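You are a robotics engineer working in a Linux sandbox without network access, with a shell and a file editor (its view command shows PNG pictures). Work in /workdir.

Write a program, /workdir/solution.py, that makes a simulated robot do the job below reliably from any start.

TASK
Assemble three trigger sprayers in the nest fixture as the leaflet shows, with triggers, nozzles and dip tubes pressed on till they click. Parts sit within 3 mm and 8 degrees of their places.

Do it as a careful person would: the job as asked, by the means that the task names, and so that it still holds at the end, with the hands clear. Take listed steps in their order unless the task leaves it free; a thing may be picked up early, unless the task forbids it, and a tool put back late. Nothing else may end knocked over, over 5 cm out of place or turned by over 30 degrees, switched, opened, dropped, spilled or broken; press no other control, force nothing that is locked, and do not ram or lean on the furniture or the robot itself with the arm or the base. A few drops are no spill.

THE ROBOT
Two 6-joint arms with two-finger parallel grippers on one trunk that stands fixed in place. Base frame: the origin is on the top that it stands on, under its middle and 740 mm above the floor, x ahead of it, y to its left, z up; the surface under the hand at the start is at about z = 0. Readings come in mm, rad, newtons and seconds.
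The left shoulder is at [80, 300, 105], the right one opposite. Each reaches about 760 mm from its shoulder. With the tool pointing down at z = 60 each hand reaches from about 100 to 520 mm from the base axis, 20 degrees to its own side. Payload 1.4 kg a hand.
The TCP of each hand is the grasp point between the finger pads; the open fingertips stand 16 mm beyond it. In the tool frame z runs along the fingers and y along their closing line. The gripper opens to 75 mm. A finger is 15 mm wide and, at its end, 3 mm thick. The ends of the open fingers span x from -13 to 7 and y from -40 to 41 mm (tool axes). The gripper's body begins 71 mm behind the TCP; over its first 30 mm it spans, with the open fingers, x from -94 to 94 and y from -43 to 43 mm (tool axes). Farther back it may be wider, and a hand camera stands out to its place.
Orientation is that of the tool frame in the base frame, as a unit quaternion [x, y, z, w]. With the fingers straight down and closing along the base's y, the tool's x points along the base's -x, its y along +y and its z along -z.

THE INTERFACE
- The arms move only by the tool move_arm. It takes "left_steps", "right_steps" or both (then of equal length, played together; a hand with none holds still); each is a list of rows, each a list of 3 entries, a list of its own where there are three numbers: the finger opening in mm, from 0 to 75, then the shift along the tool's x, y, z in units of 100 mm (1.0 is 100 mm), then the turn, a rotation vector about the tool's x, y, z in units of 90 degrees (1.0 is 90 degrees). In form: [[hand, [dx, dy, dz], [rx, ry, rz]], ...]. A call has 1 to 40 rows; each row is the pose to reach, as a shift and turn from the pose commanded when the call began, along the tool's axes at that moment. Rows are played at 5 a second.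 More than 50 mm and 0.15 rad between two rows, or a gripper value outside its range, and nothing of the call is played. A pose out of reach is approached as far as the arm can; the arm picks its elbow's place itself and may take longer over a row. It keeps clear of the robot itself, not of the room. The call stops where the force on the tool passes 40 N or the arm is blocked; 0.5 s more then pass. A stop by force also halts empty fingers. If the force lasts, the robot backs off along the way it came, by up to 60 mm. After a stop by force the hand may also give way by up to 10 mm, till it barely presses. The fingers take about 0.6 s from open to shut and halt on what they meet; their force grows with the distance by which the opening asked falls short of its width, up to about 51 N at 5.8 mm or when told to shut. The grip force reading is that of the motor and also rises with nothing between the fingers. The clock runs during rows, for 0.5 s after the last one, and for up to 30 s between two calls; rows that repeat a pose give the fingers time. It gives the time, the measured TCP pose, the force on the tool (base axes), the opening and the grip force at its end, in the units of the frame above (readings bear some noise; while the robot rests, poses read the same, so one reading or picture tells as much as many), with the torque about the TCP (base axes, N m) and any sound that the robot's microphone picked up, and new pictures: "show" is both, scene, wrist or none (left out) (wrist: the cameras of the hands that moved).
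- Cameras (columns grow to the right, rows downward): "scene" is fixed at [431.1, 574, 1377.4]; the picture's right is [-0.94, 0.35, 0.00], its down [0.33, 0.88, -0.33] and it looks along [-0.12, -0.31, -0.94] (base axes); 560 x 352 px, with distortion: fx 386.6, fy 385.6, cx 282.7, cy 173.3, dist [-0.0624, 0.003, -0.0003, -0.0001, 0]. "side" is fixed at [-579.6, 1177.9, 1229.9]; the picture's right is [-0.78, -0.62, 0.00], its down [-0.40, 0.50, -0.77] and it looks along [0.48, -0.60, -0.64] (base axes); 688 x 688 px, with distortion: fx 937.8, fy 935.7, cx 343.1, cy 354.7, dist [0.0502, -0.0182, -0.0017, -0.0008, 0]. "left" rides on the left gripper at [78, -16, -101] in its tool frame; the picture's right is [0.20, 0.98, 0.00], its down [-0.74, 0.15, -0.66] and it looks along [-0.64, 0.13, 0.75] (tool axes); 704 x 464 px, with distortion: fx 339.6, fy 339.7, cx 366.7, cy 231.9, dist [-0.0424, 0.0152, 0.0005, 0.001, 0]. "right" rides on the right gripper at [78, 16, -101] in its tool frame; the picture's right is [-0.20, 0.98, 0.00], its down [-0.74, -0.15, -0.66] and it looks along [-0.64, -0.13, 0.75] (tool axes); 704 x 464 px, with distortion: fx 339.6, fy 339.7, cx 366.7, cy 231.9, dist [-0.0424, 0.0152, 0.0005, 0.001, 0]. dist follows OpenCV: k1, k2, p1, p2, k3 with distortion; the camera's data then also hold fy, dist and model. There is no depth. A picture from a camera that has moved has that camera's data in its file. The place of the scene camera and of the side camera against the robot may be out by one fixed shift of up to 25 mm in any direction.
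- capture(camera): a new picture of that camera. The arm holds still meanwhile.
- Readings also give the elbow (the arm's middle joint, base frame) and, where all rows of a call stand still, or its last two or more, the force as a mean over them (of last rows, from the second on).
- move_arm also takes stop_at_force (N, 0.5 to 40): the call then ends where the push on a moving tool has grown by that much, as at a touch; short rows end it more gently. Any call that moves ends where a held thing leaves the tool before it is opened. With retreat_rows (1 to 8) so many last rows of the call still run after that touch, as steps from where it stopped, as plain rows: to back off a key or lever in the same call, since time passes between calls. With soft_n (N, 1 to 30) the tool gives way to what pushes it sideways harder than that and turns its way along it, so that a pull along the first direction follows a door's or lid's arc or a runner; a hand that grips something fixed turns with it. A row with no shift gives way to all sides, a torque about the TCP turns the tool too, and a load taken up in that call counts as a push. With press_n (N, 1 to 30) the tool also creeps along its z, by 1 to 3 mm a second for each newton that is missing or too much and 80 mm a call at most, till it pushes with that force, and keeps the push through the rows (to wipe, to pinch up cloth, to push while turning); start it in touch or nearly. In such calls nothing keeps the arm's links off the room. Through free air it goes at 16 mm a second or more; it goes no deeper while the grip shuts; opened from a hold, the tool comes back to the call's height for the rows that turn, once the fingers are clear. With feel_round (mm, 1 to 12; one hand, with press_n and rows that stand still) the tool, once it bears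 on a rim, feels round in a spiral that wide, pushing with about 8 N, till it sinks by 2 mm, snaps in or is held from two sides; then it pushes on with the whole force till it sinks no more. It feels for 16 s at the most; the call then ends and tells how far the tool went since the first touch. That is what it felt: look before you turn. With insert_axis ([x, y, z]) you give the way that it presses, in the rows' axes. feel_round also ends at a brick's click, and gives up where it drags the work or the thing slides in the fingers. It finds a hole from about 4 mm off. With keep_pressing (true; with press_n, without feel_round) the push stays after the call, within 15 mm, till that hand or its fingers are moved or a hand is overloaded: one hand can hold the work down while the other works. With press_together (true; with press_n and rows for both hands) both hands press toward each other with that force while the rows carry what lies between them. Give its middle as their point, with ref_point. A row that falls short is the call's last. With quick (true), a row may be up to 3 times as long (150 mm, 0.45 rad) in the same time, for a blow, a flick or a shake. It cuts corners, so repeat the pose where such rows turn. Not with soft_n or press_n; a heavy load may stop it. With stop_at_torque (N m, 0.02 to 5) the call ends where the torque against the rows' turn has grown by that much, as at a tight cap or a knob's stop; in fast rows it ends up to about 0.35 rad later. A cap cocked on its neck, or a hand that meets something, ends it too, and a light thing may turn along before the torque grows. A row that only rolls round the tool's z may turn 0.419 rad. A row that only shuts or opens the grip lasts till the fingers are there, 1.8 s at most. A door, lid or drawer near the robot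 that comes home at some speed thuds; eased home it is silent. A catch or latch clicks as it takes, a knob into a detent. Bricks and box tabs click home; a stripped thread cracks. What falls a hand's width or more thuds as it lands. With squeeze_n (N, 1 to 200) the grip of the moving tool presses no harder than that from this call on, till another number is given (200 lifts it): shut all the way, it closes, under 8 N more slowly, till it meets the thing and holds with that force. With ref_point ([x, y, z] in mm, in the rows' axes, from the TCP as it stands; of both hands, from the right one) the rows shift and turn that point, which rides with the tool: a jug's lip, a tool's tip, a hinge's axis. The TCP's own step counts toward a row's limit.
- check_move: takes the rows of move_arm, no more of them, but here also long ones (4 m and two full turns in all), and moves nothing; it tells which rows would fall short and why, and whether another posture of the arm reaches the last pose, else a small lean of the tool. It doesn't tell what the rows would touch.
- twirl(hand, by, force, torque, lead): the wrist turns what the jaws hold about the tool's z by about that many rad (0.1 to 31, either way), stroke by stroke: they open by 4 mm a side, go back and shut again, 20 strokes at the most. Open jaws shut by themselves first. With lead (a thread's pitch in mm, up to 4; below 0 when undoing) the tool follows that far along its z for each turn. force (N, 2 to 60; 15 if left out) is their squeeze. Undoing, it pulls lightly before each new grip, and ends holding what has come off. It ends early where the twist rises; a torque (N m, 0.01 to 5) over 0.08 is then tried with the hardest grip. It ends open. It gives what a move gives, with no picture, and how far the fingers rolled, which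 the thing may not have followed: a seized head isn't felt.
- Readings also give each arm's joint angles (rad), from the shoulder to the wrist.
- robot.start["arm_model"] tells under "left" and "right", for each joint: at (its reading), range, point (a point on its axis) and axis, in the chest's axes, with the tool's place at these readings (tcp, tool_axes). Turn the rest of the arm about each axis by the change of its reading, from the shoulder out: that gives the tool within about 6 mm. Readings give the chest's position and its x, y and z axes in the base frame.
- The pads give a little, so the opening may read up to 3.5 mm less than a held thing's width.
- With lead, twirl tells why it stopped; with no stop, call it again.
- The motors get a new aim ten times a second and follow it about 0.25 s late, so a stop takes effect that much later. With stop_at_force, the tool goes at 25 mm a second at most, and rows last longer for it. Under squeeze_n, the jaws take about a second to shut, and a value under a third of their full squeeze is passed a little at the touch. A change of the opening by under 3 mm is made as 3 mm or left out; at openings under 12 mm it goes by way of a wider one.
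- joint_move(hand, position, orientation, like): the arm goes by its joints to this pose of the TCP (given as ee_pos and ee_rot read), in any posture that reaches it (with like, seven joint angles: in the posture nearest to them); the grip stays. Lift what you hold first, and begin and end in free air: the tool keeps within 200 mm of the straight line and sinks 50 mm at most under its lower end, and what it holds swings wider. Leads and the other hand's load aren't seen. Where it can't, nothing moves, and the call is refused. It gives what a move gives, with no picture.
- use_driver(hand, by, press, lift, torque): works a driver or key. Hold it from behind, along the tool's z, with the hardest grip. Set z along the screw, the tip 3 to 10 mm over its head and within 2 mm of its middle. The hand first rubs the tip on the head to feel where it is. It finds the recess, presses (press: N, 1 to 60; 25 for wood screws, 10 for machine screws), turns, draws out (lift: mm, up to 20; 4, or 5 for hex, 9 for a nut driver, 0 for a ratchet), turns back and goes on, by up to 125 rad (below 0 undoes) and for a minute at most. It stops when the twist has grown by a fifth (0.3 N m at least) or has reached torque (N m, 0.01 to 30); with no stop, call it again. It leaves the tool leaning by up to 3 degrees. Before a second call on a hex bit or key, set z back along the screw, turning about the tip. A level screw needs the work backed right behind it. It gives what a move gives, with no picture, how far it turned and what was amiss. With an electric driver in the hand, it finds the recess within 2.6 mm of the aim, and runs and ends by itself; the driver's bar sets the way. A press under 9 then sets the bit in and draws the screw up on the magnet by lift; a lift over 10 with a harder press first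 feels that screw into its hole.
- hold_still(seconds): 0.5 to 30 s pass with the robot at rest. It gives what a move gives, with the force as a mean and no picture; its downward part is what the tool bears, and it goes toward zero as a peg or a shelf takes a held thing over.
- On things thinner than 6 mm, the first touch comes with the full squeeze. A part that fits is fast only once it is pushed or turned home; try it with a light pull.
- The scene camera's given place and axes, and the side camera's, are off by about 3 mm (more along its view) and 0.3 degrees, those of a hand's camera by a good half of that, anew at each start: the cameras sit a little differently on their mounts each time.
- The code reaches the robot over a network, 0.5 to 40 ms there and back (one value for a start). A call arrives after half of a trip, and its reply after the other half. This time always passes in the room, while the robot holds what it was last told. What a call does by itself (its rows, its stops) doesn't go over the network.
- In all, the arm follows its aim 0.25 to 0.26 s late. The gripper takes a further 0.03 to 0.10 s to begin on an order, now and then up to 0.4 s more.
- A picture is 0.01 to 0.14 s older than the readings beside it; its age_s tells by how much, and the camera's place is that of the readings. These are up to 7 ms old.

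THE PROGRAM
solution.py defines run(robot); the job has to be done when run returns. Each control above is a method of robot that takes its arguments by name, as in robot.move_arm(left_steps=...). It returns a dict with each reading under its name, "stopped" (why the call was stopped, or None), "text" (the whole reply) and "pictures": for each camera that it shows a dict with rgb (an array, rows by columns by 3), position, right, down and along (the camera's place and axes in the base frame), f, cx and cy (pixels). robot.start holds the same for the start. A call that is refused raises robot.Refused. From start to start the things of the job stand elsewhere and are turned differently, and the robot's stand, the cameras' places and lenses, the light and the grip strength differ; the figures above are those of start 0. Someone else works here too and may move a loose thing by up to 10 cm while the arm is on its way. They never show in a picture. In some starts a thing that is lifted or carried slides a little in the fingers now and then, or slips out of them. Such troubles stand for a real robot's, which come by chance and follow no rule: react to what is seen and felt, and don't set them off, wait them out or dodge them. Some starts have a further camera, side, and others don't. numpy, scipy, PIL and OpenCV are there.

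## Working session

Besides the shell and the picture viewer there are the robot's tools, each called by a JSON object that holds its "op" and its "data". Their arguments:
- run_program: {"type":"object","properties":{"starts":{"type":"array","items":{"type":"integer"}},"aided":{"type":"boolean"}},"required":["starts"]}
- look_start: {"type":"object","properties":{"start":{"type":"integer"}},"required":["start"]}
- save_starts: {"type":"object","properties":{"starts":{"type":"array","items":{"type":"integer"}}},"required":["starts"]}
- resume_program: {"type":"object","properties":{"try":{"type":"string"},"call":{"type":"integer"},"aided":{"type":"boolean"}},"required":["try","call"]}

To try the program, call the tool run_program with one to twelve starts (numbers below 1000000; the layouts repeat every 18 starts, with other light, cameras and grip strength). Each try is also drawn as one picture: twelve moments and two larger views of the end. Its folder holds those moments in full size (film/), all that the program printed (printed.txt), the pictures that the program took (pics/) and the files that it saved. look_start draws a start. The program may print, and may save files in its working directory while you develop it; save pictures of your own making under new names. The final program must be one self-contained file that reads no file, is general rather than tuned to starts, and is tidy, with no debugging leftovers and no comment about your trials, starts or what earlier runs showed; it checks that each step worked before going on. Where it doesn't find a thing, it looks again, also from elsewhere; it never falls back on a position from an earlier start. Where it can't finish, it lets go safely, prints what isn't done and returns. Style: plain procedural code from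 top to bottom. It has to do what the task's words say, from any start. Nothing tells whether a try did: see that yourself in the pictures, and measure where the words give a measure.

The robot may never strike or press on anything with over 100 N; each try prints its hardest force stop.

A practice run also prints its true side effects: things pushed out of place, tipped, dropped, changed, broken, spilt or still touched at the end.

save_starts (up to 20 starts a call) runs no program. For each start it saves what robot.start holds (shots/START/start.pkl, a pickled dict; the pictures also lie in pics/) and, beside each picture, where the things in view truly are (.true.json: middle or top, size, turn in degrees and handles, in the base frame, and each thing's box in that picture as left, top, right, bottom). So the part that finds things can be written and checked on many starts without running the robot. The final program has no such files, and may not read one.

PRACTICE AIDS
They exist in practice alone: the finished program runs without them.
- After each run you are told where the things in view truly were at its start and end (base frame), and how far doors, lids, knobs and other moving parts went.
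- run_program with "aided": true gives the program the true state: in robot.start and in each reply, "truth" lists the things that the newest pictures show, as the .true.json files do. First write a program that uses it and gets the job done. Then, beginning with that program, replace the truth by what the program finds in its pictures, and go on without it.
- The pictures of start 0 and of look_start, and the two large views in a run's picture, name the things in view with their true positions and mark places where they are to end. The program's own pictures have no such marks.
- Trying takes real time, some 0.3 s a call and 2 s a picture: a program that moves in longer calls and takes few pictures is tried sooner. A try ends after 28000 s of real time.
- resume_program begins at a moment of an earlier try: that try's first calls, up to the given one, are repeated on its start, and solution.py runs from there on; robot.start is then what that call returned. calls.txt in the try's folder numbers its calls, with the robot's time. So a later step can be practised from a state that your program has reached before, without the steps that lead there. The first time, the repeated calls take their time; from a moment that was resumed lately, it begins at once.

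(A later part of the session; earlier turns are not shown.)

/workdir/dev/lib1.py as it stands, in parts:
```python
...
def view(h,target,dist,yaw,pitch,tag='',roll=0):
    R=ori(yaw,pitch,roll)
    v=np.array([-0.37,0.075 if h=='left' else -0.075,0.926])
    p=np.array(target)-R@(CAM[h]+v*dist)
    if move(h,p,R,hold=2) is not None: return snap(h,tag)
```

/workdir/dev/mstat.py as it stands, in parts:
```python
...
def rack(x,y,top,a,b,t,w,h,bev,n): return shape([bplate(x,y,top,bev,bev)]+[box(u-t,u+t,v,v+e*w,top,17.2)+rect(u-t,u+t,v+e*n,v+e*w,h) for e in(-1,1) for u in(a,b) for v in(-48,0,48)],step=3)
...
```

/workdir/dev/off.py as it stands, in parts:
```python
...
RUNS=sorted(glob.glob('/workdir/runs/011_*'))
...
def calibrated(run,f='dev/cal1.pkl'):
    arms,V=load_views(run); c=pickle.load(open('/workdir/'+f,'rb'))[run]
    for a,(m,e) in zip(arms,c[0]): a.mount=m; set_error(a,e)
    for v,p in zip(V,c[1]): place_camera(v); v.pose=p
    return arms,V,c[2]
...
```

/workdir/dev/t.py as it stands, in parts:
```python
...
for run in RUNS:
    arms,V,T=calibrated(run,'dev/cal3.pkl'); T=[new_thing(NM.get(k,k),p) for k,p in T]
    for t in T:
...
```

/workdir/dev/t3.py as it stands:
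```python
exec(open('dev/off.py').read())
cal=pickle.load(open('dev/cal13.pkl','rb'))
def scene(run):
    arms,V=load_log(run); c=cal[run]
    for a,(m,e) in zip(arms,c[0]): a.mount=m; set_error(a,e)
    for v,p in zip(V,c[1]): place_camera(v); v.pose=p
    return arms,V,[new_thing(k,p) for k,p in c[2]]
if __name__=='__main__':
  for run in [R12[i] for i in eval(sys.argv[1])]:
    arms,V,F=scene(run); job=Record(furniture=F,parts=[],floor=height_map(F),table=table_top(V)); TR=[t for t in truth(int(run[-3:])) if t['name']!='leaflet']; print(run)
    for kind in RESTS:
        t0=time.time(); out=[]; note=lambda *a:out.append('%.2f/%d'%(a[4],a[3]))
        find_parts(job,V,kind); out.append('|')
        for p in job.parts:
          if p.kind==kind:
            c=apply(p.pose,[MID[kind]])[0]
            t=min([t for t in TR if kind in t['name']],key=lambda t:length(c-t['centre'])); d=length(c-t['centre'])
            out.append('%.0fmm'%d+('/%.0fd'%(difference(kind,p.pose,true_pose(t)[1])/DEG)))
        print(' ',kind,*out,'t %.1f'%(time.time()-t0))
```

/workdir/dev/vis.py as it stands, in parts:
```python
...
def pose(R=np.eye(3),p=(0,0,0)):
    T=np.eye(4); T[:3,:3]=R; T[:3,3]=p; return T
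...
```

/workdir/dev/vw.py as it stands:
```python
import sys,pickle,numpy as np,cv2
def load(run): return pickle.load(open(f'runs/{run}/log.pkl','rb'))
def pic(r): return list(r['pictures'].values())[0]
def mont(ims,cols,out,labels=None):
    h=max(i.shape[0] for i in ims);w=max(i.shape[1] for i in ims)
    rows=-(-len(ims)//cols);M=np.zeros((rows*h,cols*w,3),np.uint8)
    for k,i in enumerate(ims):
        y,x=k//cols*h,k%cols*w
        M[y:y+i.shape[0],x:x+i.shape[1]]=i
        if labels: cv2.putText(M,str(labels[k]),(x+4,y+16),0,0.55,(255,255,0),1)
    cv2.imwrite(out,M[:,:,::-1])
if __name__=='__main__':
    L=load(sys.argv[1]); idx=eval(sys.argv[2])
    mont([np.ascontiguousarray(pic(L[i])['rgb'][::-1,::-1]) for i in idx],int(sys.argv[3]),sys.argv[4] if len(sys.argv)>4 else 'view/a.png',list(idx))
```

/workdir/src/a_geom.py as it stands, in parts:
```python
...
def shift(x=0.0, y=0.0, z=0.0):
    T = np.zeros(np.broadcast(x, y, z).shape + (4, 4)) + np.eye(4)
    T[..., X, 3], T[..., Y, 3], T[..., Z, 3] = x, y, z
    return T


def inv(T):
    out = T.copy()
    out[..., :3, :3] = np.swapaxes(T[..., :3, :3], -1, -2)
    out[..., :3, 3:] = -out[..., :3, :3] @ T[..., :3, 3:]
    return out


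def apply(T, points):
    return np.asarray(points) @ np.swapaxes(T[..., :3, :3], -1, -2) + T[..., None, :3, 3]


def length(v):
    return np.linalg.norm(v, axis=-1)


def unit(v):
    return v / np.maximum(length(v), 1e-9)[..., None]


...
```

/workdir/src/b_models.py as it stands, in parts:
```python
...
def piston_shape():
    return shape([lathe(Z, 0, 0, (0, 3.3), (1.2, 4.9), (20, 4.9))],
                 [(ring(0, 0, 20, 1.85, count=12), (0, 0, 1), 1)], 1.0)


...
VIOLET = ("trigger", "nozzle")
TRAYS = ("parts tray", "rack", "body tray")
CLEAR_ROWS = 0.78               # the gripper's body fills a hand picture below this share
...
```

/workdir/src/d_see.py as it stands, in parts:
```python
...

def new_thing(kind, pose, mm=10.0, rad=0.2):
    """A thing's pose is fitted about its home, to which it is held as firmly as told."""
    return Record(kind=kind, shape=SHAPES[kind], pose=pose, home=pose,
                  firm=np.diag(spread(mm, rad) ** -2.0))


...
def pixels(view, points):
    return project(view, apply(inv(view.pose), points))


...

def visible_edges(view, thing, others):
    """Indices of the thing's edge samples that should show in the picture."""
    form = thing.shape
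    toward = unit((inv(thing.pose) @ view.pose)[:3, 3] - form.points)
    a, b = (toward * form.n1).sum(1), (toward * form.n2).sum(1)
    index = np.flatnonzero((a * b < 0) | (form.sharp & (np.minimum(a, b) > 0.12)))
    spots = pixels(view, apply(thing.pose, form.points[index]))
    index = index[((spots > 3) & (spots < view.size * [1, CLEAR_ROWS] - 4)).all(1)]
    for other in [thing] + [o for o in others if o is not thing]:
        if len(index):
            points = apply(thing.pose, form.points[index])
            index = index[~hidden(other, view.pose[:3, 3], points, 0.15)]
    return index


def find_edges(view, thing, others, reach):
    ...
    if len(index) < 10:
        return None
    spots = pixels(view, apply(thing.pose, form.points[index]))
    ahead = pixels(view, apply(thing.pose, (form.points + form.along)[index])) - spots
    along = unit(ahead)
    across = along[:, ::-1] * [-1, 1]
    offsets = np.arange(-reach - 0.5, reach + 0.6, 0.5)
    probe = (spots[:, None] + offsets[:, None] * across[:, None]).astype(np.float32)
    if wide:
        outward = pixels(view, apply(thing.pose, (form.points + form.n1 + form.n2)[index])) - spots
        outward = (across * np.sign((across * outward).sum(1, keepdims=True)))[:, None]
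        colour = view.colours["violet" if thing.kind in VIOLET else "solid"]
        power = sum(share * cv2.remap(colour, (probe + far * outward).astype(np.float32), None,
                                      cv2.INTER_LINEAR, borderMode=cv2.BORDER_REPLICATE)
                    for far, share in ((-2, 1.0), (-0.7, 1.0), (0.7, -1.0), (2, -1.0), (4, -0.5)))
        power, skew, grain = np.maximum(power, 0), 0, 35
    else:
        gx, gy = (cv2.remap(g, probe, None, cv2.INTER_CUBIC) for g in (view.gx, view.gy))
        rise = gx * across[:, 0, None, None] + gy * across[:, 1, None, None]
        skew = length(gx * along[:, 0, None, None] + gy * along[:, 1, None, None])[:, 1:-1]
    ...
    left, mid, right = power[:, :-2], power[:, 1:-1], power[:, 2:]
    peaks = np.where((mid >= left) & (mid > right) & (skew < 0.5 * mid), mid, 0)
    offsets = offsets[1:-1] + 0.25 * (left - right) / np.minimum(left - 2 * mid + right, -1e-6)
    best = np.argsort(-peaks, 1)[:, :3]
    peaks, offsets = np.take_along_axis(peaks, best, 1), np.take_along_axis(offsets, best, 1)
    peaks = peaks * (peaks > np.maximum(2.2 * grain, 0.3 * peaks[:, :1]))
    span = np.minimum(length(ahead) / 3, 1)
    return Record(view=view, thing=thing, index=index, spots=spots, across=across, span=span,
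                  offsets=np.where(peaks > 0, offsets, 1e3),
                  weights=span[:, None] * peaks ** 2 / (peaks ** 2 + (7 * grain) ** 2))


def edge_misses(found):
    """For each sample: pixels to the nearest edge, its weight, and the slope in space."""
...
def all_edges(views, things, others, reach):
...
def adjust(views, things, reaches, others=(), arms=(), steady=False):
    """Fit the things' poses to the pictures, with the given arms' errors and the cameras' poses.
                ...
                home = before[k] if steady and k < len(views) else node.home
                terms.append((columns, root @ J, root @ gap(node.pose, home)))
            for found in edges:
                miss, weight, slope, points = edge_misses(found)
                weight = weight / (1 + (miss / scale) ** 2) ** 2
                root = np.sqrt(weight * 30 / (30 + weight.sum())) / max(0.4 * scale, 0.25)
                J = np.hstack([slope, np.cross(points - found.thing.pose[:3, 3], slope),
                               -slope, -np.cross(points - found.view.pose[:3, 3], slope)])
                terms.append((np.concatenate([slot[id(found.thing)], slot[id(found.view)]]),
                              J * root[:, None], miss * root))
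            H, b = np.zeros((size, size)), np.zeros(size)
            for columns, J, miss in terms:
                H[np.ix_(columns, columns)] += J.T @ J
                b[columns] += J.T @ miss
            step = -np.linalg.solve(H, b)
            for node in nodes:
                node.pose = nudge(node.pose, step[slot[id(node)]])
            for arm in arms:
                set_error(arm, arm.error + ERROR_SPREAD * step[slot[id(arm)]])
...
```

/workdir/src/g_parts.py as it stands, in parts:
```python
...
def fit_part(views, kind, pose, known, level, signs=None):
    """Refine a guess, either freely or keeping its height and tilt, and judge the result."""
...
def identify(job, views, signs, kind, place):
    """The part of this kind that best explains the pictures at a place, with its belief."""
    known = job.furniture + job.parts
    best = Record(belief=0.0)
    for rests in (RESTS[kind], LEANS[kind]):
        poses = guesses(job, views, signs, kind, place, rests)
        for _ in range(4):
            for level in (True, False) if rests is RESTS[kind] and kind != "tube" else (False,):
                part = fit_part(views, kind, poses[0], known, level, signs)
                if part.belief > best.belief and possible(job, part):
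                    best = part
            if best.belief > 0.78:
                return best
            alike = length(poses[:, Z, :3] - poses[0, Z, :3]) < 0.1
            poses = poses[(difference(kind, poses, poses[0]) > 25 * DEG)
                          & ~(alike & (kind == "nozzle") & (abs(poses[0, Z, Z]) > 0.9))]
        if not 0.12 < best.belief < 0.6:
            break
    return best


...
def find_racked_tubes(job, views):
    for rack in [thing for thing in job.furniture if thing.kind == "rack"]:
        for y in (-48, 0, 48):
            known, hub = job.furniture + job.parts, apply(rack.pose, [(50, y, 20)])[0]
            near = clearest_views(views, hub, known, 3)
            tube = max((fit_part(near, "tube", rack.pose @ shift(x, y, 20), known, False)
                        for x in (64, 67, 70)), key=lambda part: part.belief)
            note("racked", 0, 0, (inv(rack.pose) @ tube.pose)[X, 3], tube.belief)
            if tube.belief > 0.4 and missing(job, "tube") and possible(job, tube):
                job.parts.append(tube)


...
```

```bash
cd /workdir && export OMP_NUM_THREADS=1 && cat > dev/t5.py <<'E'
exec(open('dev/off.py').read())
NM={'btray':'body tray','ptray':'parts tray'}
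R={}
for run in RUNS:
    arms,V,T=calibrated(run,'dev/cal3.pkl'); T=[new_thing(NM.get(k,k),p,1,.05) for k,p in T]
    for v in V: v.home=v.pose
    P=[t for t in T if t.kind in RESTS]
    adjust(V,P,(2,),T)
    for f in all_edges(V,P,T,2):
        form=f.thing.shape; m,w,g,pts=edge_misses(f); ok=(abs(m)<1.2)
        out=np.sign(((pixels(f.view, apply(f.thing.pose, (form.points + form.n1 + form.n2)[f.index])) - f.spots)*f.across).sum(1))
        tw=unit((inv(f.thing.pose)@f.view.pose)[:3,3]-form.points[f.index]); out*=((tw*form.n1[f.index]).sum(1)*(tw*form.n2[f.index]).sum(1)<0)
        if ok.sum()<40: continue
        A=np.column_stack([out,f.across])[ok]*np.sqrt(w[ok,None]); x=np.linalg.lstsq(A,-m[ok]*np.sqrt(w[ok]),rcond=None)[0]
        R.setdefault(f.thing.kind,[]).append((int(run[-3:])*2+(f.view.arm.side>0),length(pts.mean(0)-f.view.pose[:3,3]),x[0]))
for k,r in R.items():
    r=np.array(r); print(k,'by dist',[ '%.2f±%.2f'%(r[s,2].mean(),r[s,2].std()) for a in (100,160,220,280) for s in [(r[:,1]>a)&(r[:,1]<a+60)] if s.any()],'by cam',np.array([r[r[:,0]==c,2].mean() for c in np.unique(r[:,0])]))
E
python3 dev/t5.py
```

```text
body by dist ['-0.13±0.02', '-0.04±0.12', '-0.03±0.09', '-0.02±0.08'] by cam [-0.14 -0.02 -0.   -0.03 -0.21  0.01 -0.06 -0.02  0.04 -0.04 -0.03 -0.05 -0.05 -0.02  0.12 -0.08 -0.   -0.05]
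tube by dist ['0.06±0.08', '-0.02±0.21', '-0.07±0.26'] by cam [-0.02 -0.11 -0.06 -0.11 -0.08 -0.05 -0.05 -0.05 -0.06 -0.04 -0.07 -0.05 -0.15  0.06  0.04]
piston by dist ['-0.33±0.19', '-0.28±0.13', '-0.10±0.17'] by cam [-0.09 -0.1   0.01 -0.13 -0.16 -0.07 -0.11 -0.08 -0.07 -0.02 -0.05 -0.12 -0.22  0.09 -0.11 -0.02 -0.12 -0.11]
trigger by dist ['0.01±0.05', '0.11±0.14', '0.09±0.16'] by cam [ 0.07  0.17  0.17  0.19  0.08 -0.01  0.04  0.2   0.12  0.15  0.11  0.04  0.12  0.25  0.03  0.03  0.01  0.1 ]
nozzle by dist ['-0.00±0.21', '0.12±0.10', '0.10±0.10'] by cam [ 0.14 -0.12  0.09  0.08  0.09  0.05  0.03  0.06  0.06  0.08  0.03  0.07  0.02 -0.17 -0.01 -0.01  0.04 -0.  ]
```

```bash
cd /workdir && python3 - <<'E'
s=open('src/d_see.py').read()
s=s.replace('''    if wide:
        outward = pixels(view, apply(thing.pose, (form.points + form.n1 + form.n2)[index])) - spots
        outward = (across * np.sign((across * outward).sum(1, keepdims=True)))[:, None]
''','''    beyond = pixels(view, apply(thing.pose, (form.points + form.n1 + form.n2)[index])) - spots
    side = np.sign((across * beyond).sum(1))
    if wide:
        outward = (across * side[:, None])[:, None]
''')
s=s.replace('''                  offsets=np.where(peaks > 0, offsets, 1e3),
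''','''                  offsets=np.where(peaks > 0, offsets, 1e3),
                  outline=side * (np.prod(facing(view, thing), 0)[index] < 0),
''')
s=s.replace('''def visible_edges(''','''def facing(view, thing):
    """How squarely the two faces beside each edge sample look at the camera."""
    form = thing.shape
    toward = unit((inv(thing.pose) @ view.pose)[:3, 3] - form.points)
    return (toward * form.n1).sum(1), (toward * form.n2).sum(1)


def visible_edges(''')
s=s.replace('''    toward = unit((inv(thing.pose) @ view.pose)[:3, 3] - form.points)
    a, b = (toward * form.n1).sum(1), (toward * form.n2).sum(1)
    index =''','''    a, b = facing(view, thing)
    index =''')
s=s.replace('''                terms.append((np.concatenate([slot[id(found.thing)], slot[id(found.view)]]),
                              J * root[:, None], miss * root))
''','''                rows = np.column_stack([J, miss]) * root[:, None]
                swell = BLUR * found.outline * root + 1e-9
                rows -= np.outer(swell, swell @ rows) * (1 - (1 + swell @ swell) ** -0.5) / (
                    swell @ swell)
                terms.append((np.concatenate([slot[id(found.thing)], slot[id(found.view)]]),
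                              rows[:, :-1], rows[:, -1]))
''')
s=s.replace('''def new_thing(''','''BLUR = 0.25                     # pixels by which a whole outline may seem to swell or shrink


def new_thing(''',1)
open('src/d_see.py','w').write(s)
s=open('src/b_models.py').read()
s=s.replace("(1.2, 4.9), (20, 4.9)","(1.2, 4.8), (20, 4.8)")
open('src/b_models.py','w').write(s)
s=open('src/g_parts.py').read()
s=s.replace("if best.belief > 0.78:","if best.belief > 0.75 and best.pose[Z, Z] > 0.8:")
s=s.replace('''            tube = max((fit_part(near, "tube", rack.pose @ shift(x, y, 20), known, False)
                        for x in (64, 67, 70)), key=lambda part: part.belief)
''','''            tube = fit_part(near, "tube", rack.pose @ shift(63.3, y, 20), known, True)
''')
open('src/g_parts.py','w').write(s)
E
export OMP_NUM_THREADS=1; python3 dev/t3.py "0,1,2,3,4" > /tmp/o1 2>&1 & python3 dev/t3.py "5,6,7,8,9" > /tmp/o2 2>&1; wait; cat /tmp/o1 /tmp/o2 | sed 's/ -\?0.0[08]\/[123]/./g'
```

```text
/workdir/runs/012_start126
  body 0.63/3 0.57/3 0.72/2 | 1mm/1d 1mm/2d 2mm/0d t 5.1
  tube 0.76/64 0.71/63 0.69/63 | 2mm/0d 2mm/0d 2mm/0d t 0.5
  trigger 0.84/3 0.82/3... 0.77/3 | 3mm/0d 1mm/1d 0mm/1d t 3.8
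  nozzle 0.74/3 0.76/3 0.81/3 | 2mm/0d 2mm/0d 2mm/0d t 2.0
  piston 0.77/3 0.82/3 0.67/3 | 1mm/0d 2mm/0d 1mm/0d t 2.5
/workdir/runs/012_start127
  body 0.73/3 0.58/3........... | 0mm/0d 2mm/1d t 13.9
  tube 0.71/63 0.69/63 0.64/63 | 1mm/0d 1mm/0d 1mm/0d t 0.5
  trigger 0.74/3 0.83/3 0.82/3 | 2mm/1d 1mm/1d 2mm/0d t 2.3
  nozzle 0.67/3 0.74/3. 0.01/3. | 2mm/0d 1mm/0d t 4.0
  piston 0.90/3 0.84/3 0.88/3 | 1mm/0d 1mm/0d 1mm/0d t 2.4
/workdir/runs/012_start129
  body 0.76/3 0.74/2 0.56/3 | 1mm/1d 1mm/0d 1mm/1d t 6.4
  tube 0.83/63 0.76/63 0.80/63 | 1mm/0d 1mm/0d 1mm/0d t 0.5
  trigger 0.61/3 0.79/3 0.79/3 | 2mm/0d 2mm/0d 1mm/1d t 2.5
  nozzle 0.79/3 0.79/3 0.64/3 | 1mm/1d 1mm/1d 1mm/0d t 1.9
  piston 0.97/3 0.85/3 0.78/3 | 1mm/0d 1mm/0d 0mm/3d t 2.5
/workdir/runs/012_start131
  body 0.59/3 0.54/3 0.46/2 0.47/2. 0.54/2... | 1mm/1d 2mm/1d 2mm/0d t 23.0
  tube 0.64/64 0.69/63 0.70/63 | 1mm/0d 2mm/0d 2mm/0d t 0.5
  trigger 0.48/3 0.83/3 0.47/3.. 0.48/3. 0.76/3. | 1mm/1d 2mm/1d 2mm/12d t 20.9
  nozzle 0.70/3 0.78/3 0.72/3 | 2mm/0d 2mm/0d 1mm/0d t 2.3
  piston 0.94/3 0.82/3 0.77/3 | 0mm/0d 0mm/0d 1mm/0d t 2.8
/workdir/runs/012_start132
  body 0.80/3 0.77/3 0.74/3 | 1mm/0d 1mm/1d 3mm/1d t 3.7
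  tube 0.79/63 0.77/63 0.77/63 | 0mm/0d 0mm/0d 0mm/0d t 0.4
  trigger 0.87/3.. 0.80/3 0.16/3 0.82/3 | 2mm/1d 3mm/0d 1mm/1d t 6.4
  nozzle 0.84/3 0.77/3 0.72/3 | 1mm/0d 1mm/0d 1mm/1d t 2.0
  piston 1.00/3 0.95/3 0.92/3 | 1mm/0d 1mm/0d 1mm/0d t 2.4
/workdir/runs/012_start137
  body 0.77/3 0.73/3 0.79/3 | 1mm/0d 1mm/0d 1mm/0d t 3.3
  tube 0.75/63 0.75/63 0.73/63 | 1mm/0d 1mm/0d 1mm/0d t 0.4
  trigger 0.84/3 0.88/3. 0.84/3 | 1mm/1d 1mm/1d 1mm/0d t 2.3
  nozzle 0.78/3 0.71/3 0.73/3 | 2mm/1d 1mm/0d 2mm/0d t 1.9
  piston 0.99/3 0.91/3 0.73/3 | 1mm/0d 0mm/0d 0mm/0d t 2.4
/workdir/runs/012_start138
  body 0.75/3 0.45/3 0.75/3........... | 1mm/0d 1mm/0d 1mm/0d t 15.0
  tube 0.77/63 0.78/63 0.77/63 | 1mm/0d 1mm/0d 1mm/0d t 0.5
  trigger 0.76/3 0.80/3 0.78/3 | 1mm/0d 1mm/1d 1mm/1d t 1.8
  nozzle 0.75/3 0.70/3 0.72/3 | 1mm/0d 1mm/0d 1mm/0d t 3.1
  piston 0.88/3 0.84/3 0.92/3 | 0mm/0d 1mm/0d 1mm/0d t 2.6
/workdir/runs/012_start139
  body 0.82/3 0.78/3 0.74/2 | 1mm/0d 0mm/0d 1mm/1d t 3.4
  tube 0.79/63 0.74/63 0.74/63 | 1mm/0d 1mm/0d 1mm/0d t 0.5
  trigger 0.79/3 0.87/3 0.82/3 | 1mm/0d 1mm/0d 2mm/1d t 1.7
  nozzle 0.75/3 0.85/3 0.83/3 | 1mm/0d 1mm/0d 0mm/0d t 1.8
  piston 0.96/3 0.81/3 0.86/3 | 0mm/0d 1mm/3d 0mm/0d t 2.4
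/workdir/runs/012_start140
  body 0.77/3 0.77/3 0.62/3 | 1mm/0d 1mm/0d 2mm/0d t 3.8
  tube 0.81/63 0.78/63 0.76/63 | 1mm/0d 1mm/0d 1mm/0d t 0.5
  trigger 0.80/3 0.82/3 0.78/3 | 1mm/1d 2mm/0d 2mm/0d t 1.8
  nozzle 0.79/3 0.73/3 0.73/2 | 1mm/0d 1mm/0d 0mm/0d t 2.0
  piston 0.84/3 0.89/3 0.87/3 | 1mm/0d 0mm/0d 1mm/0d t 2.8
/workdir/runs/012_start143
  body 0.68/3 0.75/3 0.78/3 | 1mm/1d 1mm/0d 1mm/0d t 4.4
  tube 0.78/63 0.75/63 0.77/63 | 1mm/0d 1mm/0d 1mm/0d t 0.5
  trigger 0.85/3. 0.82/3. 0.65/3 | 1mm/1d 1mm/1d 1mm/1d t 3.8
  nozzle 0.73/3 0.78/3 0.76/3 | 1mm/0d 0mm/1d 1mm/0d t 2.0
  piston 0.89/3 0.92/3... 0.21/1 0.55/1 | 1mm/0d 0mm/0d 3mm/0d t 3.8
```

```bash
cd /workdir && python3 - <<'E'
import pickle
start,L=pickle.load(open('runs/012_start126/log.pkl','rb'))
for n,k,r in L[2:4]: print(n,list(r.keys())); print(r['text'])
E
ls runs/012_start126; head -20 runs/012_start126/calls.txt; cat runs/012_start126/printed.txt | head
```

```text
move_arm ['stopped', 'text', 't', 'left_ee_pos', 'left_ee_rot', 'left_wrist_force', 'left_mean force', 'left_ft_torque', 'left_width', 'left_finger_force', 'left_joint angles', 'left_elbow', 'right_ee_pos', 'right_ee_rot', 'right_wrist_force', 'right_mean force', 'right_ft_torque', 'right_width', 'right_finger_force', 'right_joint angles', 'right_elbow', "left joints allow a turn about the tool's z of", 'chest position', 'chest axes', 'truth', 'pictures']
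t: 8.1
left_ee_pos: [226.3, 498.0, 137.7]
left_ee_rot: [-0.419, 0.908, -0.003, 0.004]
left_wrist_force: [-2.1, -1.3, -1.7]
left_mean force: [-0.95, -1.29, -1.22]
left_ft_torque: [0.06, 0.01, -0.01]
left_width: 75.0
left_finger_force: 0.1
left_joint angles: [-0.876, 0.112, 0.0, 1.658, 1.368, 1.562, -0.01]
left_elbow: [92.1, 338.0, 367.2]
right_ee_pos: [156.1, -507.3, 166.6]
right_ee_rot: [0.536, 0.839, -0.056, 0.074]
right_wrist_force: [0.5, -1.8, 0.6]
right_mean force: [0.87, -1.56, 1.22]
right_ft_torque: [0.02, 0.04, -0.01]
right_width: 75.0
right_finger_force: 0.1
right_joint angles: [-1.126, -0.155, 0.0, 1.787, 1.325, 1.588, 0.009]
right_elbow: [50.9, -281.0, 365.9]
left joints allow a turn about the tool's z of: [2.094, -2.094]
chest position: [-0.0, -0.1, 105.1]
chest axes: [[1.0, 0.0, 0.0], [0.0, 1.0, 0.0], [0.0, 0.0, 1.0]]
capture ['stopped', 'text', 'taken', 'truth', 'pictures']
taken
calls.txt
film
film.png
log.pkl
notes.txt
pics
printed.txt
solution.py
1 3.2 s move_arm
2 6.3 s move_arm
3 8.1 s move_arm
4 8.1 s capture
5 10.3 s move_arm
6 10.3 s capture
7 12.5 s move_arm
8 12.6 s capture
9 14.6 s move_arm
10 14.6 s capture
11 16.6 s move_arm
12 16.6 s capture
13 19.2 s move_arm
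14 19.2 s capture
15 24.1 s move_arm
16 24.1 s capture
17 28.3 s move_arm
18 28.4 s capture
19 34.4 s move_arm
20 34.4 s capture
calls 44 pics 20 cpu 3
```

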